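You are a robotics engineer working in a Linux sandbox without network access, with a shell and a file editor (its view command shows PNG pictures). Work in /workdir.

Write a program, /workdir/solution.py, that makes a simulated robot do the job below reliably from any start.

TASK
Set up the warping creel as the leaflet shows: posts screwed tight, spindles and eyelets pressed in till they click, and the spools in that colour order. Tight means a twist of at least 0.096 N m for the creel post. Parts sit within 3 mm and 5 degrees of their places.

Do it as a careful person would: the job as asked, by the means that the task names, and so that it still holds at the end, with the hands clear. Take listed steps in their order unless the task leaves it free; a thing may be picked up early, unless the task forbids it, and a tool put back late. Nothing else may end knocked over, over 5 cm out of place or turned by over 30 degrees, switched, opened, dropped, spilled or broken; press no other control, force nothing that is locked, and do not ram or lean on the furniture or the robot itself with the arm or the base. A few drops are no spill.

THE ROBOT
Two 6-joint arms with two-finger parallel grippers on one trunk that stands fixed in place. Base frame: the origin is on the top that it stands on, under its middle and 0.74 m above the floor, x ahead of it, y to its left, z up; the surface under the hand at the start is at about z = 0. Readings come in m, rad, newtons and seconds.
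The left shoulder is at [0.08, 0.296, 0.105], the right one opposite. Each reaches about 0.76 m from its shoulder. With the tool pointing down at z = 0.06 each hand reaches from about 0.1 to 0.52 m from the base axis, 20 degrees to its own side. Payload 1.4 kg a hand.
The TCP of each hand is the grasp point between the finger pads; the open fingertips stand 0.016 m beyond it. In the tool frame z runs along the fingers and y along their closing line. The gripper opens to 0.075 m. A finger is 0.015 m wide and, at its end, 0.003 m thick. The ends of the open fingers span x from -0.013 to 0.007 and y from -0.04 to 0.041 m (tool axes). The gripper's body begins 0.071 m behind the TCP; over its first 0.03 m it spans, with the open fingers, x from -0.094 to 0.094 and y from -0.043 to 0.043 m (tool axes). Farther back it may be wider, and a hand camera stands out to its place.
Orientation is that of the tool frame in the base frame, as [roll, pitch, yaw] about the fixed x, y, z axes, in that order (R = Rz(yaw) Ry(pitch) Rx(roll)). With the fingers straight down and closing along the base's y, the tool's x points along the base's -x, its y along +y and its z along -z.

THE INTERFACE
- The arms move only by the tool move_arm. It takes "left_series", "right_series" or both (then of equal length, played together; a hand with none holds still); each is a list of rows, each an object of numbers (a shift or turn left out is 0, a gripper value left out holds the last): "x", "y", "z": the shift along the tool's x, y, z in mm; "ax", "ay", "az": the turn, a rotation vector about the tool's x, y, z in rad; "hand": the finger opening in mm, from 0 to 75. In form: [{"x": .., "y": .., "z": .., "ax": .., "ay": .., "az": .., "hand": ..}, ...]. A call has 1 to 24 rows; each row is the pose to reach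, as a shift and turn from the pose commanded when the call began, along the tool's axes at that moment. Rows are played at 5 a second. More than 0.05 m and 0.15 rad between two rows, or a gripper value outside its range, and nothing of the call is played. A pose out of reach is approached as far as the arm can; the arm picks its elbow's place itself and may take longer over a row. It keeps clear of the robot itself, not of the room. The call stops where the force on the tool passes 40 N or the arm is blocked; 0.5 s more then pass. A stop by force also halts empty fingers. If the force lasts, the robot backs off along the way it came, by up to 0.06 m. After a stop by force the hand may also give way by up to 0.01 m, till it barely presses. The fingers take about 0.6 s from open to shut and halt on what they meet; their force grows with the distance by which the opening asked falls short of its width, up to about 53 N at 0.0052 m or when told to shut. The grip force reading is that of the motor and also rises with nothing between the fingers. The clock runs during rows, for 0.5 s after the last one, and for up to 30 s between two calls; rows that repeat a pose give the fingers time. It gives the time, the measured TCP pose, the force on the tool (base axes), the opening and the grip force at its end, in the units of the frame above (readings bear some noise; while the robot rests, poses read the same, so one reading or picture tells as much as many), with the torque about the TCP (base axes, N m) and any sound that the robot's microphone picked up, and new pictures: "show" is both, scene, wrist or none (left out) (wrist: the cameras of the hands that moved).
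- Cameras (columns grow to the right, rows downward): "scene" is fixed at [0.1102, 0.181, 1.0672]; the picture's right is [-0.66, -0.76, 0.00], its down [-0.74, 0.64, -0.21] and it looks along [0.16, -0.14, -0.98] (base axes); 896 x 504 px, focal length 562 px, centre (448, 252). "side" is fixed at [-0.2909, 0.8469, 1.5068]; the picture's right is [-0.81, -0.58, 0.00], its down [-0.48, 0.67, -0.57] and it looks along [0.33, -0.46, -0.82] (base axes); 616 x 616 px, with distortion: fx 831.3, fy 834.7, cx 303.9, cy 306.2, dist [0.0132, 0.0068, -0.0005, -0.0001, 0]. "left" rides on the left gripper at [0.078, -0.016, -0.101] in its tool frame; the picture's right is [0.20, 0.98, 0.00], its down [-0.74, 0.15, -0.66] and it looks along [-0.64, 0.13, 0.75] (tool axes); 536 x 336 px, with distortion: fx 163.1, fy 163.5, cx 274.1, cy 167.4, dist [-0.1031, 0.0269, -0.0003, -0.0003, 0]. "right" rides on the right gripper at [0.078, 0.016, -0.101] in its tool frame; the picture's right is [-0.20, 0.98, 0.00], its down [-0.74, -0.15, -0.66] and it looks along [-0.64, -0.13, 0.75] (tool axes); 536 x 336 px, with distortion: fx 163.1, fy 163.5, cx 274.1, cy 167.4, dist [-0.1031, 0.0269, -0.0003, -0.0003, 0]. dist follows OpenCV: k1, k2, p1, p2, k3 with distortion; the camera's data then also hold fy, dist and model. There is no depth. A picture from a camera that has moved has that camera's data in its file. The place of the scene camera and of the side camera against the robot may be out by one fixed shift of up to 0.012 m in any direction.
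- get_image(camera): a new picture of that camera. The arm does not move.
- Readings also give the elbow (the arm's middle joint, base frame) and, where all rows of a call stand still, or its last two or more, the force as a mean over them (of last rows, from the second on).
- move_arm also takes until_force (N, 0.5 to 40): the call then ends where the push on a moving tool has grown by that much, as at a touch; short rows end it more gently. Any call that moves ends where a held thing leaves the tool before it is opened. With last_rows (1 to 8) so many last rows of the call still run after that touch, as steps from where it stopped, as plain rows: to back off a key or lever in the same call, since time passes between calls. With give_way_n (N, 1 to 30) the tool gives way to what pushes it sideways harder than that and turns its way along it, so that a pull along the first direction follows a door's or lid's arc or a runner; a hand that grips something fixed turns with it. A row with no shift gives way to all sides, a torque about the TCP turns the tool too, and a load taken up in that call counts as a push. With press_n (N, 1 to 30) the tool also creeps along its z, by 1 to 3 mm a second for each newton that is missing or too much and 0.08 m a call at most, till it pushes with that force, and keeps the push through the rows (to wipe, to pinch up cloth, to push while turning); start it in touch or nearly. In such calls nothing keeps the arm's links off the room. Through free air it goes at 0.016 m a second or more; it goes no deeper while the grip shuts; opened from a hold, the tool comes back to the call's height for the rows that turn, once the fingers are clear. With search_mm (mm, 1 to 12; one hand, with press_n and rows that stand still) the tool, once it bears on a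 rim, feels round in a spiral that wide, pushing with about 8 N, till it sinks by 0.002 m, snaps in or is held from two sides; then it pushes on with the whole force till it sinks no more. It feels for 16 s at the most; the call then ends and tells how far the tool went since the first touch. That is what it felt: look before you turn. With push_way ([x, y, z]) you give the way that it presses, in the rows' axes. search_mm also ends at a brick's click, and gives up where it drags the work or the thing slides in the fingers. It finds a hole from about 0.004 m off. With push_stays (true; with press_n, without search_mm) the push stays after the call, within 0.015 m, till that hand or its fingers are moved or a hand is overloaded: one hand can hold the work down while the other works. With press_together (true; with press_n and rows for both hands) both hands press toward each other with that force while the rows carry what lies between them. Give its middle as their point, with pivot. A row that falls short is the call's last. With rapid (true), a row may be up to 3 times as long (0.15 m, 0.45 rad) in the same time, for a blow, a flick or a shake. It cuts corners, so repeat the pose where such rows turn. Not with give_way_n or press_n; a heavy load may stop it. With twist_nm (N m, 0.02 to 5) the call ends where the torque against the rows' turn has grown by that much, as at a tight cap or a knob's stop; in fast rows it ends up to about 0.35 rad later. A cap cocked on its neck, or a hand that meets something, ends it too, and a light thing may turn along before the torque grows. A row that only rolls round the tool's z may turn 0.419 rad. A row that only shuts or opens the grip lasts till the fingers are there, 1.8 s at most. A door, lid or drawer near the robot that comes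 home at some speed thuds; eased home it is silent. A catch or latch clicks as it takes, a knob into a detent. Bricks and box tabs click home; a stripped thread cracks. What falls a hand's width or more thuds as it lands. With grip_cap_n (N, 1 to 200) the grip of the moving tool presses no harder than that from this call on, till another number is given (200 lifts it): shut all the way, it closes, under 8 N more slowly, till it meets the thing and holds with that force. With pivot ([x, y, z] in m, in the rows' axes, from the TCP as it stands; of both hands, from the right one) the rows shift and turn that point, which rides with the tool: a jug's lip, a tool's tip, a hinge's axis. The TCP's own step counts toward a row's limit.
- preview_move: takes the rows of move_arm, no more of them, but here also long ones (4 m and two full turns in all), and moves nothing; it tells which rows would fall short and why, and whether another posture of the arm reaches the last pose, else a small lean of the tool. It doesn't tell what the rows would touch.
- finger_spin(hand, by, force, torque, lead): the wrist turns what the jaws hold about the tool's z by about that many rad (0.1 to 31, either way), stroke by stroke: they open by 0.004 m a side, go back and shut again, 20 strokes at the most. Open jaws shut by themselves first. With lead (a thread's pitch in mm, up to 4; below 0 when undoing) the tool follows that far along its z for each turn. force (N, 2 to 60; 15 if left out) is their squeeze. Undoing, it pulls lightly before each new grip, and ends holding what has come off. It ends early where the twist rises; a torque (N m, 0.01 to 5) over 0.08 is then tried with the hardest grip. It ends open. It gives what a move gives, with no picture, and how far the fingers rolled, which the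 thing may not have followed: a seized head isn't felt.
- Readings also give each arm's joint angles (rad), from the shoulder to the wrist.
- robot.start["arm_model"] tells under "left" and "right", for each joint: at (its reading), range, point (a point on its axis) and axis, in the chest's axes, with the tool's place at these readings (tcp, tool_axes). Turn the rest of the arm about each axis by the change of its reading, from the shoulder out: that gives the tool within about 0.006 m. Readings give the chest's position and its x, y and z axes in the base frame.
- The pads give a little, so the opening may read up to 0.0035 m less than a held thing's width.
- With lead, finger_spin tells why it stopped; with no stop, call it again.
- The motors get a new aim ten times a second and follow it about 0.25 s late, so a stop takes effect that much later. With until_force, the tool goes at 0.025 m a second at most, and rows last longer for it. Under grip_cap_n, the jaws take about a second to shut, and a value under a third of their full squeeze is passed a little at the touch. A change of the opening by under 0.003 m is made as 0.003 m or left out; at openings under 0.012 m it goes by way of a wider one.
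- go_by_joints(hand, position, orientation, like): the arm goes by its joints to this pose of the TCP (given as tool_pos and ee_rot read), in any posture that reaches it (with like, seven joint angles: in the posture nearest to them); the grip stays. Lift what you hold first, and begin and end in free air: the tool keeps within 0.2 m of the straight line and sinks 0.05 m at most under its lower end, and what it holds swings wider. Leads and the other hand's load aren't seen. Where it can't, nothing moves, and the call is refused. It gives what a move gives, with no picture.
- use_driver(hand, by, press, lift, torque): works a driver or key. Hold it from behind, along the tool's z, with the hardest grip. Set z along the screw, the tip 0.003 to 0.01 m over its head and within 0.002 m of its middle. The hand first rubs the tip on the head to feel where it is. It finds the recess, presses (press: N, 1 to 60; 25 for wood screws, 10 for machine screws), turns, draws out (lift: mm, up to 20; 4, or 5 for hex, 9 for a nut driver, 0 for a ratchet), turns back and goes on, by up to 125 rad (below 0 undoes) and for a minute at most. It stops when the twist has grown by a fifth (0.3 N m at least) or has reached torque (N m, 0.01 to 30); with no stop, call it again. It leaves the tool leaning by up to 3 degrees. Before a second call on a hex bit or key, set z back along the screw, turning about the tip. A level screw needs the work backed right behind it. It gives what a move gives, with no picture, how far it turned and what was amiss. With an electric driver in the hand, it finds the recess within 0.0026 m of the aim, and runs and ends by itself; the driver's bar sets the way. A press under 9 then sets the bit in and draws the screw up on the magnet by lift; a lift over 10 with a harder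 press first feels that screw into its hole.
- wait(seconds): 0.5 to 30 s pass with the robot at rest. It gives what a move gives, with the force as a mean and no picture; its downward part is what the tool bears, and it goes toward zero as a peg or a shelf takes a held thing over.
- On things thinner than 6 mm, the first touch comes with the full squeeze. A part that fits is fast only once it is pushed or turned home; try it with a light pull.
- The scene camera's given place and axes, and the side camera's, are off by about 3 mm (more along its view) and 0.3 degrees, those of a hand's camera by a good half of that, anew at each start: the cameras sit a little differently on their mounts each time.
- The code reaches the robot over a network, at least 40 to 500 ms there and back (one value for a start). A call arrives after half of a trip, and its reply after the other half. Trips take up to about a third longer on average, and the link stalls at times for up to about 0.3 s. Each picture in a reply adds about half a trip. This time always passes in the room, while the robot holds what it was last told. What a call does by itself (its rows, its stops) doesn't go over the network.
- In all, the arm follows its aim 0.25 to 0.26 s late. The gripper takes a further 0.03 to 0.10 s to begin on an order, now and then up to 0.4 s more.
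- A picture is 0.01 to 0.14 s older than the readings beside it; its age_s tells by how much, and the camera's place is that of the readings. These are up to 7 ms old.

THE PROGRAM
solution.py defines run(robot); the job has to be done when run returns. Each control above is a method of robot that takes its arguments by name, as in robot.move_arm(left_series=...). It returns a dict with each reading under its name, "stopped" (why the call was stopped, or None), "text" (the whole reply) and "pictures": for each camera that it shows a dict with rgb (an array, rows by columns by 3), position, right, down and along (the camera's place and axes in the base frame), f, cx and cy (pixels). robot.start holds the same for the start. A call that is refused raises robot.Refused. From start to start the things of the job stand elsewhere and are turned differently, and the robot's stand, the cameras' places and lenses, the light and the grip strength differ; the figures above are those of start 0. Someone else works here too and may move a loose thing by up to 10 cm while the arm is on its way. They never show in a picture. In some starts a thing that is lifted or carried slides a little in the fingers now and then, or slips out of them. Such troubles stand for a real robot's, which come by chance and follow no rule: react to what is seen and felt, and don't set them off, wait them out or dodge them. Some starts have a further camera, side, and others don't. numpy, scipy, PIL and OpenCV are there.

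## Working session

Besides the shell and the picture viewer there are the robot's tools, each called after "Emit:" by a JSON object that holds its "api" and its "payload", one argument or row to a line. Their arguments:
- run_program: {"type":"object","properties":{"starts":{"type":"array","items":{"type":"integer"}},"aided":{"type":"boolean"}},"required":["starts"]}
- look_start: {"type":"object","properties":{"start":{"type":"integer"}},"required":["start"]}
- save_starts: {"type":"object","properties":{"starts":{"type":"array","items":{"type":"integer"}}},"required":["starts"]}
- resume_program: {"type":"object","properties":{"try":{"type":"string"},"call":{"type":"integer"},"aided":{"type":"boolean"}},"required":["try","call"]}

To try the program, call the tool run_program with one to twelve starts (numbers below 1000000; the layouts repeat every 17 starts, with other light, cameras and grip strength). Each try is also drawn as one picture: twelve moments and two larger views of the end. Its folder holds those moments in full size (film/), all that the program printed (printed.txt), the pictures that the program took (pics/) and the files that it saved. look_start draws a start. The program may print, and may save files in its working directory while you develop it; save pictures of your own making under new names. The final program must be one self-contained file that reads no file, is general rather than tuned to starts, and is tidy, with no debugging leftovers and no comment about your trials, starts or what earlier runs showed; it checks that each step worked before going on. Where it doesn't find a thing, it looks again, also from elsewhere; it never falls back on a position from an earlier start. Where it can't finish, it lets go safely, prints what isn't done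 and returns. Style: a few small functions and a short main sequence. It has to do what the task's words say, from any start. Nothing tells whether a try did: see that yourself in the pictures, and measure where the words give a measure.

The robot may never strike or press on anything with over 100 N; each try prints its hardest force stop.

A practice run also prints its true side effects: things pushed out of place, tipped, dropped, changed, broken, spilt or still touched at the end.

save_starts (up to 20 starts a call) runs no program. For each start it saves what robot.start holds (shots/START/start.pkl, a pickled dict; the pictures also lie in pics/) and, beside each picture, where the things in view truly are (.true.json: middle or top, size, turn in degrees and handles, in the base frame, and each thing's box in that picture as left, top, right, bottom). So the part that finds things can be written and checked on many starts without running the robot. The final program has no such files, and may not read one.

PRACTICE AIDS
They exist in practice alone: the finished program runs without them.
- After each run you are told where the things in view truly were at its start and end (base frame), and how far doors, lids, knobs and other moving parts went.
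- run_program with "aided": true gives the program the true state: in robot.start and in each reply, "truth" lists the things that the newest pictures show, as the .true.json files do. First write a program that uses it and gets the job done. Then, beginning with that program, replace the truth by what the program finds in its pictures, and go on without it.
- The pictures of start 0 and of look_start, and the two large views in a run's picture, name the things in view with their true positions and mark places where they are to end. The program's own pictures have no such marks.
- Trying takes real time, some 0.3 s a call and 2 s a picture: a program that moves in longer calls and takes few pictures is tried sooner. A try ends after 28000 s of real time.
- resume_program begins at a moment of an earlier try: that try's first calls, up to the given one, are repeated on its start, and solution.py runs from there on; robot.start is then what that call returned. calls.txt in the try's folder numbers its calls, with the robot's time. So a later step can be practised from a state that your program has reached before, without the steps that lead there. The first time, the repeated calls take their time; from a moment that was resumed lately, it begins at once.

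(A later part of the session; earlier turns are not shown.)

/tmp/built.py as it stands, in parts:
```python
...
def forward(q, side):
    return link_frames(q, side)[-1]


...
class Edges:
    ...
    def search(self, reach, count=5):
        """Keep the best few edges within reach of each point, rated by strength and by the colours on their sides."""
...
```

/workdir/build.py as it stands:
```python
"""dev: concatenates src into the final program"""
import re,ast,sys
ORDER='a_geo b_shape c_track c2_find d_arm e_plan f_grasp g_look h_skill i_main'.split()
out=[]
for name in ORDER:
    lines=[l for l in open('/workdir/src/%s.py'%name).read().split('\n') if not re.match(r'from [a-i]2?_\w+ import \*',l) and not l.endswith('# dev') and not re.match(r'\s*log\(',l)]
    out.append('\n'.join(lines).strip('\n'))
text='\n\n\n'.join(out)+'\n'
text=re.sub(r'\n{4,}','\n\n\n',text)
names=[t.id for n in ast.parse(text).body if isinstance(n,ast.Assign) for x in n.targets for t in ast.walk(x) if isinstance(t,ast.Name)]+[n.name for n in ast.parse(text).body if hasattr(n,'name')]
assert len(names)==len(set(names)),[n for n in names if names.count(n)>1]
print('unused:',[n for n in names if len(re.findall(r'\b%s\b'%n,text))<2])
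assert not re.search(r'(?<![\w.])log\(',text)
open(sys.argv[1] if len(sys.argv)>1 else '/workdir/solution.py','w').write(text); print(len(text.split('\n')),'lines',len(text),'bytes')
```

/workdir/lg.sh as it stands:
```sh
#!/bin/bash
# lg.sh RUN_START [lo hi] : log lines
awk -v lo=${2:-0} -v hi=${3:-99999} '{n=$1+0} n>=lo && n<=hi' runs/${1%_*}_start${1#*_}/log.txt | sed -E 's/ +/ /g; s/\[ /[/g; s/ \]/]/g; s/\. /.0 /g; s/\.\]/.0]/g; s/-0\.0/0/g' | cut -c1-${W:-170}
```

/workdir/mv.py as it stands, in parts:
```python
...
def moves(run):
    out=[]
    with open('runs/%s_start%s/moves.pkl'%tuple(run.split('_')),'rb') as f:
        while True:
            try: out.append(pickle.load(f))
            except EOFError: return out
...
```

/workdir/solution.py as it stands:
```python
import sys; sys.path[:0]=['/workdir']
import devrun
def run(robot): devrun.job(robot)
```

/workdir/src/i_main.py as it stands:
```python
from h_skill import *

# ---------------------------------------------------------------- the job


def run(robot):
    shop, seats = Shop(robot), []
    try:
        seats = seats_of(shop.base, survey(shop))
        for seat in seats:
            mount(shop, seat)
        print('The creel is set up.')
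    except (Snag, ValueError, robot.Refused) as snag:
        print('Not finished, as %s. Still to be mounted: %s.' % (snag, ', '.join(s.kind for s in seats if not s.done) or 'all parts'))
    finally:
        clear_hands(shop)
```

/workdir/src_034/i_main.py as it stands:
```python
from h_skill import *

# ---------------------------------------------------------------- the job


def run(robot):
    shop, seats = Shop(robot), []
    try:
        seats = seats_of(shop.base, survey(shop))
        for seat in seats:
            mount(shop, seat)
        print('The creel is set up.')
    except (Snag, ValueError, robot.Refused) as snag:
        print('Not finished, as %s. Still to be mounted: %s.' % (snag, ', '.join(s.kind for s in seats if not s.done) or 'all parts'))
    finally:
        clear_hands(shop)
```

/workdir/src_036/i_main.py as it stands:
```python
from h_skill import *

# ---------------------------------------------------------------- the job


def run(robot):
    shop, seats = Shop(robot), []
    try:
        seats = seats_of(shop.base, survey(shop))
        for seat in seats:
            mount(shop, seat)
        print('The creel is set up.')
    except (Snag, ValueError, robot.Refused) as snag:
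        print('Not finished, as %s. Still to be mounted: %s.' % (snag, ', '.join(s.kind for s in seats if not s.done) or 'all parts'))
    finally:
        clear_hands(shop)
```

```bash
cd /workdir; cat src/b_shape.py; cat lc.sh; cat mv.py; cat st.py
```

```text
from a_geo import *

# ---------------------------------------------------------------- shapes of the things

PALETTE = {'table': (70, 95, 75), 'cherry': (172, 98, 55), 'birch': (178, 152, 108), 'china': (215, 205, 195),
           'label': (205, 192, 165), 'hole': (40, 25, 15), 'blue': (35, 68, 140), 'white': (195, 180, 145),
           'red': (160, 35, 25), 'yellow': (205, 150, 20), 'steel': (105, 100, 92), 'unknown': (0, 0, 0)}
COLOUR = {name: i for i, name in enumerate(PALETTE)}
ROW = (0.099, 0.033, -0.033, -0.099)
POST_ROW = (0.142, -0.142)
BASE_TOP, POST_HEIGHT, RAIL_HEIGHT, TRAY_FLOOR = 0.034, 0.149, 0.02, 0.008


class Shape:
    """Solid boxes and rods (about the z axis), with the edges that show in a picture."""

    def __init__(self, colour, spacing=4 * MM, steel_below=-np.inf, tips_about=Y):
        self.colour, self.spacing, self.seen, self.steel_below = COLOUR[colour], spacing, colour != 'unknown', steel_below
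        self.tips_about, self.boxes, self.rods, self.edges = tips_about, [], [], np.zeros((0, 13))

    def edge(self, points, tangent, face_a, face_b, mark=-1):
        rows = np.hstack(np.broadcast_arrays(points, tangent, face_a, face_b))
        self.edges = np.vstack([self.edges, np.c_[rows, np.full(len(rows), mark)]])

    def line(self, a, b, face_a, face_b, mark=-1):
        n = max(2, int(norm(b - a) / self.spacing))
        self.edge(a + (b - a) * ((np.arange(n) + 0.5) / n)[:, None], unit(b - a), face_a, face_b, mark)

    def outline(self, lo, hi, z, mark=-1, side=0):
        corners = np.array([[lo[0], lo[1], z], [hi[0], lo[1], z], [hi[0], hi[1], z], [lo[0], hi[1], z]])
        for a, b in zip(corners, np.roll(corners, -1, 0)):
            outward = np.cross(unit(b - a), Z)
            self.line(a, b, outward if side else Z, side * Z if side else Z, mark)
        return corners

    def box(self, lo, hi, solid=True, seen=True):
        if solid:
            self.boxes.append(np.array([lo, hi], float))
        if seen:
            self.outline(lo, hi, hi[2], side=1)
            for corner in self.outline(lo, hi, lo[2], side=-1):
                sign = np.sign(corner - np.add(lo, hi) / 2)
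                self.line(corner, corner + Z * (hi[2] - lo[2]), X * sign, Y * sign)
        return self

    def circle(self, centre, radius, face, mark=-1):
        n = int(np.clip(4 * np.pi * radius / self.spacing, 12, 28))
        out = np.array([heading(a) for a in np.arange(n) * 2 * np.pi / n])
        self.edge(centre + radius * out, np.cross(Z, out), out if mark < 0 else face, face, mark)

    def rod(self, z0, z1, radius, bevel=0.0):
        self.rods.append(np.array([z0, z1, radius, bevel]))
        self.circle(z0 * Z, radius - bevel, -Z)
        self.circle(z1 * Z, radius - bevel, Z)
        return self

    def holes(self, places, z, radius, face=Z):
        for x, y in places:
            self.circle(np.array([x, y, z]) - 0.3 * MM * face, radius, face, COLOUR['hole'])
        return self

    def flanks(self, eye):
        """Edge points where the rods turn away from an eye at this place."""
        rows = [self.edges[:0]]
        for z0, z1, radius, bevel in self.rods:
            n = max(2, int((z1 - z0) / self.spacing))
            heights = np.interp((np.arange(n) + 0.5) / n, [0, 1], [z0 + bevel, z1 - bevel])
            swing = np.arccos(min(1, radius / max(np.hypot(eye[0], eye[1]), 1e-9)))
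            for sign in (1, -1):
                out = heading(np.arctan2(eye[1], eye[0]) + sign * swing)
                rows.append(np.c_[radius * out + heights[:, None] * Z,
                                  np.tile(np.r_[Z, unit(eye * [1, 1, 0]), out, -1], (n, 1))])
        return np.vstack(rows)

    def edges_from(self, eye):
        """Edge points that face an eye at this place: point, tangent, two face normals and mark."""
        rows = np.vstack([self.edges, self.flanks(eye)])
        sight = unit(eye - rows[:, :3])
        return rows[np.maximum((sight * rows[:, 6:9]).sum(1), (sight * rows[:, 9:12]).sum(1)) > 0.12]

    @cached_property
    def sketch(self):
        """A few points of the outline as seen from along x; each tangent is as long as the piece that it stands for."""
        rows = np.vstack([self.edges, self.flanks(9 * X)])
        if self.rods:
            rows = rows[self.distance(rows[:, :3] + MM * (rows[:, 6:9] + rows[:, 9:12])) > 0]
            rows[:, 3:6] *= np.where(rows[:, 5:6] == 0, np.hypot(rows[:, :1], rows[:, 1:2]).clip(0, 0.02) * 0.3 / self.spacing, 1)
        every = len(rows) // 70 + 1
        rows[:, 3:6] *= every * self.spacing
        return rows[::every]

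    @cached_property
    def core(self):
        """A few points well inside the rods."""
        return np.array([Z * (z0 + share * (z1 - z0)) + 0.55 * radius * heading(8 * share + i)
                         for i, (z0, z1, radius, _) in enumerate(self.rods) for share in (0.2, 0.5, 0.8)])

    def distance(self, p):
        """Signed distance of points from the solid."""
        best = np.full(p.shape[:-1], 9.0)
        for lo, hi in self.boxes:
            d = np.maximum(lo - p, p - hi)
            best = np.minimum(best, norm(np.maximum(d, 0), axis=-1) + np.minimum(d.max(-1), 0))
        for z0, z1, radius, _ in self.rods:
            a, b = np.hypot(p[..., 0], p[..., 1]) - radius, np.maximum(z0 - p[..., 2], p[..., 2] - z1)
            best = np.minimum(best, np.hypot(np.maximum(a, 0), np.maximum(b, 0)) + np.minimum(np.maximum(a, b), 0))
        return best

    def entry(self, eye, rays, skin=0.0):
        """How far rays from an eye run till they enter the solid less its skin; inf if they miss."""
        best = np.full(len(rays), np.inf)
        rays = np.where(np.abs(rays) < 1e-9, 1e-9, rays)
        for lo, hi in self.boxes:
            a, b = (lo + skin - eye) / rays, (hi - skin - eye) / rays
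            near, far = np.minimum(a, b).max(1), np.maximum(a, b).min(1)
            best = np.where((near < far) & (near > 0), np.minimum(best, near), best)
        for z0, z1, radius, bevel in self.rods:
            flat = rays[:, 0] ** 2 + rays[:, 1] ** 2
            middle = -(rays[:, :2] @ eye[:2]) / flat
            square = middle ** 2 - (eye[:2] @ eye[:2] - (radius - skin - bevel * (skin > 0)) ** 2) / flat
            half = np.sqrt(np.maximum(square, 0))
            a, b = (z0 + skin - eye[2]) / rays[:, 2], (z1 - skin - eye[2]) / rays[:, 2]
            near, far = np.maximum(middle - half, np.minimum(a, b)), np.minimum(middle + half, np.maximum(a, b))
            best = np.where((near < far) & (near > 0), np.minimum(best, near), best)
        return best

    @cached_property
    def balls(self):
        """Balls (x, y, z, radius) that roughly fill the solid."""
        balls = [(*point, 0) for point in self.edges[::2, :3]]
        for z0, z1, radius, _ in self.rods:
            if z1 - z0 > 2 * radius:
                balls += [(0, 0, z, radius) for z in np.linspace(z0 + radius, z1 - radius, int((z1 - z0) / radius))]
        return np.array(balls)

    @cached_property
    def bounds(self):
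        return np.array([f(np.vstack(self.boxes + [[[-r, -r, a], [r, r, b]] for a, b, r, _ in self.rods]), 0)
                         for f in (np.min, np.max)])


def tray_shape(half_length, block, holes, hole_radius):
    shape, (a, b), rim, top = Shape('birch', 6 * MM), (half_length, 0.11), 0.005, 0.012
    shape.box((-a, -b, 0), (a, b, top), solid=False).box((-a, -b, 0), (a, b, TRAY_FLOOR), seen=False)
    for lo, hi in (((-a, -b), (rim - a, b)), ((a - rim, -b), (a, b)), ((-a, -b), (a, rim - b)), ((-a, b - rim), (a, b))):
        shape.box((*lo, 0), (*hi, top), seen=False)
    return shape.box(*block).holes(holes, block[1][2], hole_radius)


def base_shape():
    shape = Shape('cherry', 5 * MM).box((-0.06, -0.16, 0), (0.06, 0.16, BASE_TOP))
    return shape.holes([(0, y) for y in ROW], BASE_TOP, 0.004).holes([(0, y) for y in POST_ROW], BASE_TOP, 0.0034)


def rail_shape():
    shape = Shape('cherry', tips_about=X).box((-0.156, -0.015, 0), (0.156, 0.015, RAIL_HEIGHT))
    shape.holes([(x, 0) for x in ROW], RAIL_HEIGHT, 0.0059).holes([(x, 0) for x in ROW], 0, 0.0059, -Z)
    return shape.holes([(x, 0) for x in POST_ROW], 0, 0.0048, -Z)


def label_shape():
    shape, lo, hi = Shape('label', 5 * MM), (-0.0548, -0.04, BASE_TOP), (-0.0366, 0.04, BASE_TOP + 0.0008)
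    shape.box(lo, hi, seen=False).outline(lo, hi, hi[2])
    return shape


def leaflet_shape():
    shape = Shape('label', 12 * MM)
    shape.box((0, -0.21, 0), (0.002, 0.21, 0.297), seen=False)
    for left, right, low, high in ((0.21, -0.21, 0, 0.297), (0.1008, -0.1008, 0.138, 0.2666), (-0.1046, -0.196, 0.046, 0.08)):
        corners = np.array([(0, left, low), (0, right, low), (0, right, high), (0, left, high)])
        for a, b in zip(corners, np.roll(corners, -1, 0)):
            shape.line(a, b, -X, -X)
    return shape


SPINDLE_PLACES = tuple((x, y) for x in (-0.115, -0.045) for y in (0, -0.07))
EYELET_PLACES = tuple((-0.105, y) for y in (-0.069, -0.023, 0.023, 0.069))
SHAPES = {
    'base': base_shape(),
    'label': label_shape(),
    'spindle board': tray_shape(0.165, ((-0.14, -0.092, TRAY_FLOOR), (0.07, 0.022, 0.028)), SPINDLE_PLACES, 0.0043),
    'spool board': tray_shape(0.14, ((-0.125, -0.09, TRAY_FLOOR), (-0.085, 0.09, 0.026)), EYELET_PLACES, 0.0065),
    'rail': rail_shape(),
    'post': Shape('cherry', steel_below=-0.0011).rod(-0.011, -0.001, 0.003).rod(-0.001, POST_HEIGHT, 0.0099).rod(POST_HEIGHT, 0.161, 0.0045),
    'spindle': Shape('birch', 3 * MM).rod(-0.017, 0, 0.004).rod(0, 0.005, 0.014).rod(0.005, 0.093, 0.006),
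    'eyelet': Shape('china', 2 * MM).rod(-0.014, 0, 0.006).rod(0, 0.012, 0.0095),
    'leaflet': leaflet_shape(),
    'wall': Shape('unknown').box((0.11, -1, 0), (0.5, 1, 1), seen=False),
    'unseen': Shape('unknown').box((0.2, -1, 0), (1, 1, 0.2), seen=False).box((0.48, -1, 0), (1, 1, 0.3), seen=False)
                              .box((0.58, -1, 0), (1, 1, 1), seen=False),
    'mast': Shape('unknown').rod(0, 0.045, 0.075).rod(0, 1, 0.045),
    'foot': Shape('unknown').box((-0.042, -0.107, 0), (0.042, 0.107, 0.033), seen=False).rod(0, 0.05, 0.044).rod(0.05, 0.165, 0.057),
    **{colour: Shape(colour).rod(0, 0.072, 0.023, 0.002).holes([(0, 0)], 0.072, 0.007)
       for colour in ('blue', 'white', 'red', 'yellow')},
}


def finger_balls():
    """Balls (x, y, z, radius) that fill one finger, y counted from its pad."""
    balls, z = [], 0.0135
    while z > -0.066:
        radius = np.interp(z, [-0.06, 0.015], [0.0115, 0.0017])
        lo = np.interp(z, [-0.066, -0.05, -0.035, 0.015], [-0.096, -0.07, -0.052, -0.009]) + radius
        hi = 0.006 - radius
        balls += [(x, radius + 0.055 * (0.015 - z), z, radius) for x in np.linspace(lo, hi, 2 + int((hi - lo) / (1.6 * radius + MM)))]
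        z -= 1.3 * radius + MM
    return np.array(balls)


FINGER = finger_balls()
PALM = np.array([(x, y, -0.083, 0.012) for x in np.linspace(-0.086, -0.004, 5) for y in np.linspace(-0.038, 0.038, 5)]
                + [(x, y, -0.072, 0.011) for x in (-0.008, -0.04, -0.07) for y in np.linspace(-0.03, 0.03, 4)]
                + [(-0.044, 0, z, 0.032) for z in (-0.11, -0.135, -0.16)] + [(-0.08, 0, -0.11, 0.022)]
                + [(x, 0, -0.123 + 0.13 * x, 0.013) for x in np.linspace(-0.005, 0.065, 5)])
LINK_BALLS = {1: np.array([(0, 0, z, 0.045) for z in np.linspace(0.08, 0.264, 4)]),
              2: np.array([(0.245 * t, 0, 0.06, 0.04) for t in np.linspace(0, 1, 6)]),
              3: np.array([(0.035, 0, 0.03, 0.045), (0.074, 0, 0.06, 0.04), (0.074, 0, 0, 0.036)])}


def hand_balls(side, opening):
    finger = FINGER + [0, opening / 2, 0, 0]
    return np.vstack([finger, finger * [1, -1, 1, 1], PALM, [0.086, -0.017 if side == 'left' else 0.017, -0.11, 0.018]])
#!/bin/bash
# compact log
W=${W:-120} ./lg.sh "$@" | grep -v -E "${X:-locate|push}" | sed -E 's/^ ?[0-9]+ [0-9]+ (near|sink|push)/\1/; s/^ ?([0-9]+) [0-9]+ unfitted look (.).*/U\1\2/; s/^ ?([0-9]+) [0-9]+ /\1 /' | awk '{ if ($1=="near"||$1=="sink"||$1=="push"||$1 ~ /^U[0-9]/) printf " | %s", $0; else printf "\n%s", $0}' | cut -c1-${C:-330}; echo
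import sys,pickle,glob; sys.path[:0]=['/workdir/src']
from d_arm import *
np.set_printoptions(precision=2,suppress=True,linewidth=170)
def moves(run):
    out=[]
    with open('runs/%s_start%s/moves.pkl'%tuple(run.split('_')),'rb') as f:
        while True:
            try: out.append(pickle.load(f))
            except EOFError: return out
if __name__=='__main__':
  for run in sys.argv[1:]:
    M=moves(run)
    for side in SHOULDER:
        R=[m for m in M if m['side']==side and m['ok'] and 'travel' in m['who'] and len(m['aims'])>5 and len(m['aims'])<24 and m['held']!='rail']
        if len(R)<15: continue
        print(run,side,len(R),'final lag',(R[-1]['lag']/DEG).T.round(2).tolist())
        Q=np.array([m['q'] for m in R]); S=np.array([m['aims'][-1]-m['q'] for m in R])/DEG; W=np.array([m['way'] for m in R]); G=weight_moments(link_frames(Q,side))
        mv=np.array([m['aims'][-1]-m['aims'][-6] for m in R])/DEG
        for j in range(6):
            k=(np.abs(mv[:,j])>1.5)&(np.abs(W[:,j])>.99); o=' j%d n%d'%(j+1,k.sum())
            for name,F in (('w,g',[W[:,j],G[:,j]]),('+1',[W[:,j],G[:,j],1+0*G[:,j]]),('+w|g|',[W[:,j],G[:,j],W[:,j]*np.abs(G[:,j])]),('+v',[W[:,j],G[:,j],W[:,j]*np.abs(G[:,j]),1+0*G[:,j],mv[:,j]/10])):
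                A=np.array(F).T[k]; c=np.linalg.lstsq(A,S[k,j],rcond=1e-4)[0]; o+=' | %s %.2f'%(c if name in('w,g','+v') else '',(S[k,j]-A@c).std())
            print(o)
"""load the state before look n of a run, with its picture"""
import sys,pickle,zlib,io; sys.path[:0]=['/workdir','/workdir/src']
from show import *
from h_skill import *
np.set_printoptions(precision=1,suppress=True,linewidth=170)
class U(pickle.Unpickler):
    def persistent_load(s,p): return SHAPES[p[1]] if p[0]=='shape' else p[1].astype(float) if p[0]=='cov' else dict(text=p[1]) if p[0]=='reply' else None
def state(d,n): return U(io.BytesIO(zlib.decompress(open('%s/st/%d.z'%(d,n),'rb').read()))).load()
def picture(rec): return dict(rgb=cv2.imread(rec['file'])[...,::-1].copy(),f=rec['focal'][0],fy=rec['focal'][1],cx=rec['centre'][0]+.5,cy=rec['centre'][1]+.5,dist=rec['dist'])
def relook(s,rec): return s.look(None if rec['name']=='scene' else s.arms[rec['name']=='right'],picture(rec))
```

```bash
cd /workdir; python build.py; grep -h "robot's body" runs/03[3-6]_start*/calls.txt | head -5 | cut -c1-600; grep -c "robot's body" runs/03[0-6]_start*/{calls.txt,log.txt} | grep -v ':0'; ls runs/036_start95 | head -30; cat devrun.py
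```

```text
unused: []
2332 lines 120546 bytes
runs/034_start82/log.txt:1
runs/036_start85/log.txt:2
runs/036_start95/log.txt:32
calls.txt
ck0.pkl
ck1.pkl
ck10.pkl
ck11.pkl
ck12.pkl
ck13.pkl
ck14.pkl
ck2.pkl
ck3.pkl
ck4.pkl
ck5.pkl
ck6.pkl
ck7.pkl
ck8.pkl
ck9.pkl
cks.pkl
film
film.png
log.txt
looks.pkl
moves.pkl
pics
printed.txt
solution.py
src
st
"""dev only: runs the job with logging and checkpoints"""
import os; os.environ['OMP_NUM_THREADS']='1'; os.environ['OPENBLAS_NUM_THREADS']='1'
import sys,pickle,time,traceback,shutil
if not os.path.exists('src'): shutil.copytree('/workdir/src','src',ignore=shutil.ignore_patterns('__pycache__'))
sys.path[:0]=[os.path.abspath('src'),'/workdir']
from i_main import *
import g_look,h_skill
cv2.setNumThreads(1)
np.set_printoptions(precision=1,suppress=True,linewidth=170)
def extra(r): return [l[:160] for l in r['text'].split('\n') if l.strip() and not l.startswith(('t:','left_','right_','chest','left joints','right joints','stops so far'))]
class Rec:
    now=None
    def __init__(s,robot): s.real=robot; s.start=robot.start; s.n=0; s.t=0; s.last=None; Rec.now=s
    def __getstate__(s): return dict(n=s.n,t=s.t,start=None,last=None)
    def __getattr__(s,k):
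        if k.startswith('__') or k=='real': raise AttributeError(k)
        f=getattr(s.real,k)
        if k=='Refused': return f
        def g(**kw):
            s.n+=1; r=s.last=f(**kw); s.t=r.get('t',s.t); e=extra(r) if k!='get_image' else []
            if e: log('   !!',e)
            return r
        return g
def log(*w):
    with open('log.txt','a') as f: print('%4d %4.0f'%(Rec.now.n,Rec.now.t),*w,file=f)
_call=Arm.call
def call(arm,aims,opening=None,**o):
    q0=arm.q; ok=_call(arm,aims,opening,**o)
    with open('moves.pkl','ab') as f: pickle.dump(dict(n=Rec.now.n,side=arm.side,q0=q0,q=arm.q,aims=inverse(np.array(aims),arm.side),way=arm.way,ok=ok,held=arm.held and arm.held.kind,lag=arm.lag,force=arm.force,
       who=[f.name for f in traceback.extract_stack()[-7:-1]]),f)
    return ok
Arm.call=call
import a_geo; a_geo.log.out=log
import zlib,io
class Slim(pickle.Pickler):
    def persistent_id(s,o):
        if isinstance(o,Shape): return ('shape',[k for k,v in SHAPES.items() if v is o][0])
        if isinstance(o,Rec): return ('rec',)
        if isinstance(o,dict) and 'text' in o: return ('reply',o.get('text'))
        if isinstance(o,np.ndarray) and o.ndim==2 and o.shape[0]==o.shape[1]>100 and o.dtype==float: return ('cov',o.astype(np.float32))
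def snap(shop,n):
    os.makedirs('st',exist_ok=True); b=io.BytesIO(); Slim(b).dump(shop); open('st/%d.z'%n,'wb').write(zlib.compress(b.getvalue(),1))
_look=Shop.look
def look(shop,arm=None,picture=None):
    before=[(t.kind,t.pose) for t in shop.seen]; snap(shop,Rec.now.n+(picture is None))
    v=_look(shop,arm,picture); R=Rec.now
    rec=dict(n=R.n,name=arm.side if arm else 'scene',pose=v.pose,focal=v.focal,centre=v.centre,dist=v.dist,mask=np.packbits(v.mask>0),size=v.mask.shape,fitted=v.fitted,
      things=[(t.kind,t.pose,t.trust,v.tally.get(t),t.parent.__class__.__name__ if t.parent is None else (t.parent.kind or 'hand')) for t in shop.seen],before=before,
      hands=[(a.hand.pose,a.opening,a.q) for a in shop.arms],truth=(R.last or {}).get('truth'))
    with open('looks.pkl','ab') as f: pickle.dump(rec,f)
    if not v.fitted and v.tally: log('   unfitted look',rec['name'])
    return v
Shop.look=look
def save(name,shop,seats):
    pickle.dump((shop,seats),open('ck%s.pkl'%name,'wb')); log('CHECKPOINT',name,'cpu %.0f'%time.process_time())
def load(path):
    shop,seats=pickle.load(open(path,'rb'))
    for t in shop.nodes:
        if t.kind: t.shape=SHAPES[t.kind]
    return shop,seats
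def job(robot,resume=None,upto=99,skip=()):
    seats=[]
    if resume:
        shop,seats=load('/workdir/runs/'+resume); shop.robot.real=robot; Rec.now=shop.robot
    else: shop=Shop(Rec(robot))
    try:
        if not resume: seats=seats_of(shop.base,survey(shop)); save('s',shop,seats)
        for i,seat in enumerate(seats[:upto]):
            if not seat.done and i not in skip: mount(shop,seat); save(i,shop,seats)
        log('ALL DONE')
    except Exception:
        log(traceback.format_exc()); print('FAILED',sys.exc_info()[1]); save('x',shop,seats)
    clear_hands(shop); log('end cpu %.0f'%time.process_time())
```

View /workdir/v/m.png

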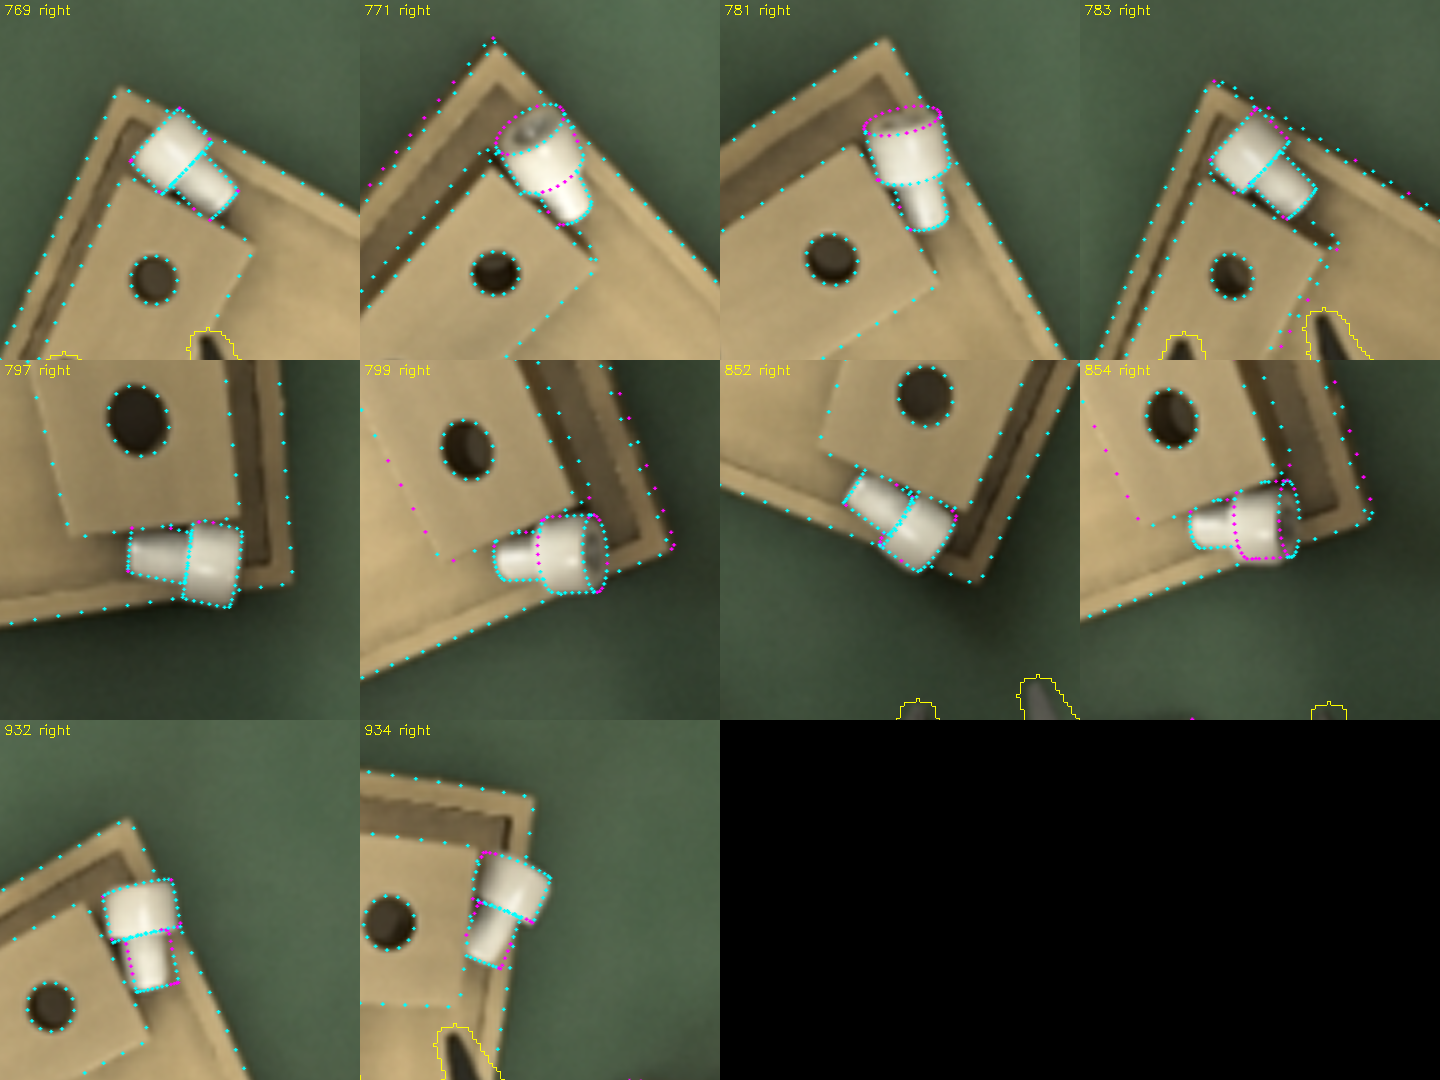

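```bash
cd /workdir; W=200 C=240 ./lc.sh 036_86 765 960 | head -120
```

```text
766 CHECKPOINT 13 cpu 229
771 SNAG the eyelet cannot be grasped 
775 SNAG the eyelet cannot be grasped 
779 SNAG the eyelet cannot be grasped 
783 eyelet [178.5 -16.4 20.0] right merit 2.2 [-11.4 0.0 8.4 0.0 105.0 0.0] 
788 reached [-2.0 1.9 5.9] [-0.9 8.7 5.8]
791 reached [-0.4 2.3 5.8] [-1.3 7.7 6.5]
794 reached [-1.0 2.3 6.2] [-1.7 6.2 5.5]
795 SNAG the fingers do not get round the eyelet 
799 eyelet [177.7 -16.0 19.3] left merit 2.6 [-11.2 0.0 10.4 0.0 115.0 0.0] 
806 reached [0.2 -1.3 6.0] [-2.4 4.5 5.4]
809 reached [1.5 -5.3 5.7] [-0.9 1.5 6.3]
811 rescued [('spool board', array([138.1, 25.6]), array([135.2, 101.1])), ('eyelet', array([17.1, 2.2]), array([17.1, 2.3]))]
812 reached [-0.3 -4.6 4.7] [-0.9 -0.1 3.2]
813 SNAG the fingers do not get round the eyelet 
822 eyelet [180.0 -25.7 19.5] right merit 1.1 [8.0 0.0 16.6 0 -120.0 0] 
825 reached [7.6 0.0 13.7] [1.8 0.7 8.5]
828 reached [6.4 0.5 13.6] [2.2 1.6 11.5]
831 reached [6.1 1.3 13.6] [2.2 5.0 12.8]
832 SNAG the fingers do not get round the eyelet 
838 eyelet [180.1 -25.4 18.4] right merit 0.9 [-11.4 0.0 8.4 0.0 105.0 0.0] 
843 reached [8.0 -0.1 10.0] [1.9 0.8 5.2]
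846 reached [4.8 -0.5 10.2] [2.0 0.9 5.8]
849 reached [6.6 0.4 10.8] [2.1 4.3 7.4]
850 SNAG the fingers do not get round the eyelet 
854 eyelet [180.9 -25.3 19.8] left merit 4.1 [-11.4 0.0 8.4 0.0 105.0 0.0] 
862 reached [0.8 1.2 5.1] [-1.0 3.7 5.6]
865 reached [1.4 -0.4 4.7] [0.5 1.8 7.2]
868 reached [1.5 0.2 5.0] [1.1 2.8 7.8]
869 SNAG the fingers do not get round the eyelet 
878 eyelet [183.5 -25.7 20.0] right merit 1.4 [-11.4 0.0 8.4 0.0 105.0 0.0] 
882 reached [7.9 0.5 10.5] [2.5 0.1 6.7]
885 reached [9.4 0.3 11.8] [1.8 2.6 8.4]
888 reached [11.4 0.5 11.7] [2.2 0.3 9.5]
889 SNAG the fingers do not get round the eyelet 
893 eyelet [183.5 -26.8 21.5] left merit 0.5 [11.0 0.0 9.5 0 -90.0 0] rest
900 reached [1.1 0.3 5.7] [0.4 2.4 4.1]
903 reached [2.2 2.5 5.6] [2.3 2.3 7.8]
906 reached [0.9 -0.2 5.5] [1.4 3.3 7.9]
907 SNAG the fingers do not get round the eyelet 
915 eyelet [183.7 -26.3 20.8] left merit -0.9 [10.3 0.0 11.4 0 -100.0 0] rest
921 reached [0.2 3.3 5.9] [-0.9 7.1 8.4]
924 reached [1.7 -2.4 5.4] [1.9 4.6 6.2]
927 reached [-0.5 -2.9 5.0] [-0.1 2.9 6.7]
928 SNAG the fingers do not get round the eyelet 
932 rescued [('spool board', array([147.3, 34.6]), array([140.7, 111.7])), ('eyelet', array([17.9, 3.1]), array([18.0 , 8.8]))]
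934 eyelet [182.2 -33.4 18.6] right merit 1.9 [-11.4 0.0 8.4 0.0 105.0 0.0] 
938 reached [-1.1 3.1 2.7] [-1.4 3.0 2.6]
941 reached [0.4 3.1 -1.0] [-0.7 2.2 2.7]
942 gripped 17.5 [0.4 1.4 -2.2 -0.7 0.1 -0.1]
948 hover 0 0 [1.5 -3.1 35.6] in hand [5.6 -0.1 8.5 0.0 -106.5 0]
949 hook [-9.6 3.4] -1.2
950 hook [-9.4 2.2] -0.8
951 hook [-7.6 0.9] -1.0
952 hook [-4.6 0.5] 0.4
953 hook [-1.6 -1.0] 4.5
955 eased [-1.6 1.1 9.9] [-2.6 -1.3 -0.6] 18.4 | sink [-0.6 0.4 3.8] [-7.2 -3.4 -3.6]
957 down [-0.7 0.6 3.2] [-2.8 -2.2 -0.3]
```

```bash
cd /workdir; W=260 C=300 ./lc.sh 036_95 370 470 | head -120
```

```text
372 slide [0 0 0 0.0 0.0 0] 0.0
372 hover 0 0 [0 3.4 37.1] in hand [-47.9 0.0 32.2 0.3 117.3 -0.3] | near [0.4 0.8 22.0]
375 hover 0 1 [0.3 2.0 22.4] in hand [-47.8 0 32.2 0.2 117.4 -0.2] | near [-0.4 0.7 22.5] | sink 5 [0.3 1.2 13.1] [0.4 -0.6 2.1] | sink 11 [1.1 0.1 7.6] [0.5 -0.8 1.7]
380 seen [0.8 0.8 7.7]
381 down [0.7 1.5 5.0] [-0.5 -0.3 2.3]
384 !! ["left hand out of reach, approached as far as the arm can: row 1 (row 1: the arm would meet the robot's body; short by 0.007 m and 0.017 rad)"]
385 seated [-0.2 0.1 0 -0.1 -0.6 0.0] 2
390 !! ["left hand out of reach, approached as far as the arm can: row 1 (row 1: the arm would meet the robot's body; short by 0.017 m and 0.017 rad)"]
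392 !! ["left hand out of reach, approached as far as the arm can: row 1 (row 1: the arm would meet the robot's body; short by 0.017 m and 0.017 rad)"]
394 !! ["left hand out of reach, approached as far as the arm can: row 1 (row 1: the arm would meet the robot's body; short by 0.019 m and 0.017 rad)"]
396 !! ["left hand out of reach, approached as far as the arm can: row 1 (row 1: the arm would meet the robot's body; short by 0.017 m and 0.017 rad)"]
398 !! ["left hand out of reach, approached as far as the arm can: row 1 (row 1: the arm would meet the robot's body; short by 0.018 m and 0.017 rad)"]
400 !! ["left hand out of reach, approached as far as the arm can: row 1 (row 1: the arm would meet the robot's body; short by 0.019 m and 0.017 rad)"]
402 !! ["left hand out of reach, approached as far as the arm can: row 1 (row 1: the arm would meet the robot's body; short by 0.018 m and 0.017 rad)"]
404 !! ["left hand out of reach, approached as far as the arm can: row 1 (row 1: the arm would meet the robot's body; short by 0.019 m and 0.017 rad)"]
406 !! ["left hand out of reach, approached as far as the arm can: row 1 (row 1: the arm would meet the robot's body; short by 0.018 m and 0.017 rad)"]
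408 !! ["left hand out of reach, approached as far as the arm can: row 1 (row 1: the arm would meet the robot's body; short by 0.019 m and 0.017 rad)"]
410 !! ["left hand out of reach, approached as far as the arm can: row 1 (row 1: the arm would meet the robot's body; short by 0.019 m and 0.017 rad)"]
412 !! ["left hand out of reach, approached as far as the arm can: row 1 (row 1: the arm would meet the robot's body; short by 0.02 m and 0.017 rad)"]
414 !! ["left hand out of reach, approached as far as the arm can: row 1 (row 1: the arm would meet the robot's body; short by 0.019 m and 0.017 rad)"]
416 !! ["left hand out of reach, approached as far as the arm can: row 1 (row 1: the arm would meet the robot's body; short by 0.019 m and 0.017 rad)"]
418 !! ["left hand out of reach, approached as far as the arm can: row 1 (row 1: the arm would meet the robot's body; short by 0.017 m and 0.017 rad)"]
418 SNAG there is no way to press the spindle 
421 !! ["left hand out of reach, approached as far as the arm can: row 1 (row 1: the arm would meet the robot's body; short by 0.008 m and 0.0 rad)"]
423 !! ["left hand out of reach, approached as far as the arm can: row 1 (row 1: the arm would meet the robot's body; short by 0.018 m and 0.017 rad)"]
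425 !! ["left hand out of reach, approached as far as the arm can: row 1 (row 1: the arm would meet the robot's body; short by 0.018 m and 0.017 rad)"]
427 !! ["left hand out of reach, approached as far as the arm can: row 1 (row 1: the arm would meet the robot's body; short by 0.02 m and 0.017 rad)"]
429 !! ["left hand out of reach, approached as far as the arm can: row 1 (row 1: the arm would meet the robot's body; short by 0.018 m and 0.017 rad)"]
431 !! ["left hand out of reach, approached as far as the arm can: row 1 (row 1: the arm would meet the robot's body; short by 0.018 m and 0.017 rad)"]
433 !! ["left hand out of reach, approached as far as the arm can: row 1 (row 1: the arm would meet the robot's body; short by 0.019 m and 0.017 rad)"]
435 !! ["left hand out of reach, approached as far as the arm can: row 1 (row 1: the arm would meet the robot's body; short by 0.019 m and 0.017 rad)"]
437 !! ["left hand out of reach, approached as far as the arm can: row 1 (row 1: the arm would meet the robot's body; short by 0.019 m and 0.017 rad)"]
439 !! ["left hand out of reach, approached as far as the arm can: row 1 (row 1: the arm would meet the robot's body; short by 0.018 m and 0.017 rad)"]
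441 !! ["left hand out of reach, approached as far as the arm can: row 1 (row 1: the arm would meet the robot's body; short by 0.019 m and 0.017 rad)"]
443 !! ["left hand out of reach, approached as far as the arm can: row 1 (row 1: the arm would meet the robot's body; short by 0.019 m and 0.017 rad)"]
445 !! ["left hand out of reach, approached as far as the arm can: row 1 (row 1: the arm would meet the robot's body; short by 0.019 m and 0.017 rad)"]
447 !! ["left hand out of reach, approached as far as the arm can: row 1 (row 1: the arm would meet the robot's body; short by 0.018 m and 0.017 rad)"]
449 !! ["left hand out of reach, approached as far as the arm can: row 1 (row 1: the arm would meet the robot's body; short by 0.02 m and 0.017 rad)"]
451 !! ["left hand out of reach, approached as far as the arm can: row 1 (row 1: the arm would meet the robot's body; short by 0.018 m and 0.017 rad)"]
451 SNAG there is no way to press the spindle 
461 press left lean 12 [0.0 3.5 5.6 0 1.0 0.3]
464 !! ['heard: snap']
467 CHECKPOINT 4 cpu 143
```

```bash
cd /workdir; cat > t24.py <<'E'
import sys; sys.path[:0]=['/workdir/src']
from mv import *
import re
for run in ('036_95','036_85','034_82'):
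    M={m['n']:m for m in moves(run)}
    ns=[(int(l.split()[0]),l) for l in open('runs/%s_start%s/log.txt'%tuple(run.split('_'))) if "robot's body" in l]
    for n,l in ns[:6]+ns[-2:]:
        m=M[n]; r=re.search(r'row (\d+)',l).group(1)
        a=m['aims'][int(r)-1]
        print(run,n,m['side'],m['who'][-3:],'row',r,len(m['aims']),'q0',m['q0'],'aim',a,'q',m['q'],'tool',forward(a,m['side'])[:3,3]/MM,forward(a,m['side'])[:3,2],l[l.find('short'):].strip()[:30])
M=moves('036_95')
for m in M:
    if 376<=m['n']<=386 or 448<=m['n']<=462: print(m['n'],m['side'],m['ok'],m['who'][-4:],m['q0'],m['aims'][0],m['q'])
E
python t24.py
```

```text
036_95 384 left ['play', 'steer', '<genexpr>'] row 1 7 q0 [-1.41 -0.12  1.11  1.14 -0.97  0.95] aim [-1.46 -0.1   1.08  1.19 -0.94  0.89] q [-1.42 -0.12  1.11  1.14 -0.96  0.94] tool [222.42 243.06  94.43] [ 0.77  0.43 -0.48] short by 0.007 m and 0.017 rad
036_95 390 left ['play', 'steer', '<genexpr>'] row 1 10 q0 [-1.42 -0.12  1.11  1.14 -0.96  0.94] aim [-1.52 -0.08  1.05  1.25 -0.89  0.83] q [-1.43 -0.11  1.11  1.15 -0.96  0.93] tool [213.59 236.09  95.73] [ 0.76  0.42 -0.5 ] short by 0.017 m and 0.017 rad
036_95 392 left ['play', 'steer', '<genexpr>'] row 1 13 q0 [-1.43 -0.11  1.11  1.15 -0.96  0.93] aim [-1.52 -0.07  1.04  1.25 -0.89  0.82] q [-1.42 -0.11  1.11  1.15 -0.96  0.93] tool [212.57 235.61  95.92] [ 0.76  0.42 -0.5 ] short by 0.017 m and 0.017 rad
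036_95 394 left ['play', 'steer', '<genexpr>'] row 1 18 q0 [-1.42 -0.11  1.11  1.15 -0.96  0.93] aim [-1.52 -0.07  1.04  1.25 -0.89  0.82] q [-1.42 -0.11  1.11  1.15 -0.96  0.93] tool [212.64 235.64  95.98] [ 0.76  0.42 -0.5 ] short by 0.019 m and 0.017 rad
036_95 396 left ['play', 'steer', '<genexpr>'] row 1 10 q0 [-1.42 -0.11  1.11  1.15 -0.96  0.93] aim [-1.52 -0.07  1.04  1.25 -0.89  0.82] q [-1.43 -0.11  1.11  1.15 -0.96  0.93] tool [212.64 235.64  95.98] [ 0.76  0.42 -0.5 ] short by 0.017 m and 0.017 rad
036_95 398 left ['play', 'steer', '<genexpr>'] row 1 13 q0 [-1.42 -0.11  1.11  1.15 -0.96  0.93] aim [-1.52 -0.07  1.04  1.25 -0.89  0.82] q [-1.43 -0.11  1.11  1.15 -0.96  0.93] tool [212.64 235.58  95.98] [ 0.76  0.42 -0.5 ] short by 0.018 m and 0.017 rad
036_95 449 left ['play', 'steer', '<genexpr>'] row 1 13 q0 [-1.43 -0.11  1.11  1.15 -0.96  0.92] aim [-1.53 -0.07  1.04  1.26 -0.89  0.81] q [-1.43 -0.11  1.11  1.15 -0.96  0.92] tool [211.97 235.39  96.23] [ 0.76  0.42 -0.5 ] short by 0.02 m and 0.017 rad)
036_95 451 left ['play', 'steer', '<genexpr>'] row 1 18 q0 [-1.43 -0.11  1.11  1.15 -0.96  0.92] aim [-1.53 -0.07  1.04  1.26 -0.89  0.81] q [-1.43 -0.11  1.11  1.15 -0.96  0.92] tool [211.97 235.39  96.23] [ 0.76  0.42 -0.5 ] short by 0.018 m and 0.017 rad
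036_85 258 left ['play', 'steer', '<genexpr>'] row 4 7 q0 [-0.91 -0.64  1.    0.95 -0.58 -0.77] aim [-0.92 -0.61  1.1   0.83 -0.59 -0.78] q [-0.92 -0.63  1.07  0.86 -0.58 -0.77] tool [198.8  227.7   30.36] [ 0.57  0.17 -0.8 ] short by 0.005 m and 0.0 rad)"
036_85 424 left ['play', 'steer', '<genexpr>'] row 3 6 q0 [-0.69 -0.81  1.08  0.79 -0.39 -0.57] aim [-0.68 -0.78  1.16  0.7  -0.39 -0.58] q [-0.68 -0.79  1.14  0.73 -0.39 -0.57] tool [211.44 229.48  30.34] [ 0.57  0.02 -0.82] short by 0.004 m and 0.0 rad)"
036_85 258 left ['play', 'steer', '<genexpr>'] row 4 7 q0 [-0.91 -0.64  1.    0.95 -0.58 -0.77] aim [-0.92 -0.61  1.1   0.83 -0.59 -0.78] q [-0.92 -0.63  1.07  0.86 -0.58 -0.77] tool [198.8  227.7   30.36] [ 0.57  0.17 -0.8 ] short by 0.005 m and 0.0 rad)"
036_85 424 left ['play', 'steer', '<genexpr>'] row 3 6 q0 [-0.69 -0.81  1.08  0.79 -0.39 -0.57] aim [-0.68 -0.78  1.16  0.7  -0.39 -0.58] q [-0.68 -0.79  1.14  0.73 -0.39 -0.57] tool [211.44 229.48  30.34] [ 0.57  0.02 -0.82] short by 0.004 m and 0.0 rad)"
034_82 848 left ['play', 'steer', '<genexpr>'] row 4 7 q0 [-1.56 -0.43  0.92  1.22  0.6   1.87] aim [-1.66 -0.41  1.    1.07  0.62  1.75] q [-1.64 -0.42  0.98  1.1   0.61  1.77] tool [-13.02 167.99  26.6 ] [-0.57  0.13 -0.81] short by 0.003 m and 0.0 rad)"
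034_82 848 left ['play', 'steer', '<genexpr>'] row 4 7 q0 [-1.56 -0.43  0.92  1.22  0.6   1.87] aim [-1.66 -0.41  1.    1.07  0.62  1.75] q [-1.64 -0.42  0.98  1.1   0.61  1.77] tool [-13.02 167.99  26.6 ] [-0.57  0.13 -0.81] short by 0.003 m and 0.0 rad)"
376 left True ['creep', 'play', 'steer', '<genexpr>'] [-1.41 -0.19  1.07  1.25 -0.97  0.95] [-1.38 -0.24  1.04  1.29 -1.    0.98] [-1.42 -0.19  1.07  1.25 -0.97  0.94]
377 left True ['move', 'play', 'steer', '<genexpr>'] [-1.42 -0.19  1.07  1.25 -0.97  0.94] [-1.42 -0.17  1.08  1.23 -0.96  0.95] [-1.41 -0.16  1.09  1.19 -0.97  0.95]
378 left True ['move', 'play', 'steer', '<genexpr>'] [-1.41 -0.16  1.09  1.19 -0.97  0.95] [-1.41 -0.14  1.1   1.17 -0.97  0.96] [-1.41 -0.13  1.1   1.16 -0.98  0.94]
381 left True ['move', 'play', 'steer', '<genexpr>'] [-1.41 -0.13  1.1   1.16 -0.98  0.94] [-1.41 -0.12  1.12  1.13 -0.97  0.96] [-1.41 -0.12  1.11  1.14 -0.97  0.95]
382 left True ['bring', 'run', 'let_go', 'grip'] [-1.41 -0.12  1.11  1.14 -0.97  0.95] [-1.4  -0.12  1.12  1.12 -0.96  0.96] [-1.41 -0.12  1.11  1.14 -0.97  0.95]
384 left False ['move', 'play', 'steer', '<genexpr>'] [-1.41 -0.12  1.11  1.14 -0.97  0.95] [-1.46 -0.1   1.08  1.19 -0.94  0.89] [-1.42 -0.12  1.11  1.14 -0.96  0.94]
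449 left False ['travel', 'play', 'steer', '<genexpr>'] [-1.43 -0.11  1.11  1.15 -0.96  0.92] [-1.53 -0.07  1.04  1.26 -0.89  0.81] [-1.43 -0.11  1.11  1.15 -0.96  0.92]
451 left False ['travel', 'play', 'steer', '<genexpr>'] [-1.43 -0.11  1.11  1.15 -0.96  0.92] [-1.53 -0.07  1.04  1.26 -0.89  0.81] [-1.43 -0.11  1.11  1.15 -0.96  0.92]
452 left True ['mount', 'recover', 'free_hands', 'grip'] [-1.43 -0.11  1.11  1.15 -0.96  0.92] [-1.43 -0.11  1.11  1.15 -0.96  0.92] [-1.43 -0.11  1.11  1.15 -0.96  0.92]
454 left True ['move', 'play', 'steer', '<genexpr>'] [-1.43 -0.11  1.11  1.15 -0.96  0.92] [-1.42 -0.14  1.09  1.19 -0.97  0.93] [-1.41 -0.25  1.02  1.34 -0.97  0.95]
455 left True ['travel', 'play', 'steer', '<genexpr>'] [-1.41 -0.25  1.02  1.34 -0.97  0.95] [-1.4  -0.28  0.97  1.39 -0.98  0.96] [-1.39 -0.34  0.91  1.48 -0.98  0.98]
456 left True ['mount', 'press', 'set_opening', 'grip'] [-1.39 -0.34  0.91  1.48 -0.98  0.98] [-1.4  -0.34  0.9   1.49 -0.99  0.97] [-1.4  -0.34  0.9   1.48 -0.98  0.97]
457 left True ['travel', 'play', 'steer', '<genexpr>'] [-1.4  -0.34  0.9   1.48 -0.98  0.97] [-1.39 -0.37  0.83  1.49 -0.99  0.99] [-0.24 -0.34  0.38  1.39  0.19  1.04]
459 left True ['move', 'play', 'steer', '<genexpr>'] [-0.24 -0.34  0.38  1.39  0.19  1.04] [-0.24 -0.34  0.4   1.37  0.19  1.04] [-0.24 -0.35  0.42  1.35  0.19  1.03]
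461 left True ['move', 'play', 'steer', '<genexpr>'] [-0.24 -0.35  0.42  1.35  0.19  1.03] [-0.23 -0.36  0.44  1.34  0.19  1.02] [-0.24 -0.37  0.44  1.33  0.19  1.03]
462 left True ['mount', 'press', 'steer', '<genexpr>'] [-0.24 -0.37  0.44  1.33  0.19  1.03] [-0.24 -0.35  0.47  1.33  0.19  1.03] [-0.24 -0.37  0.44  1.33  0.19  1.02]
```

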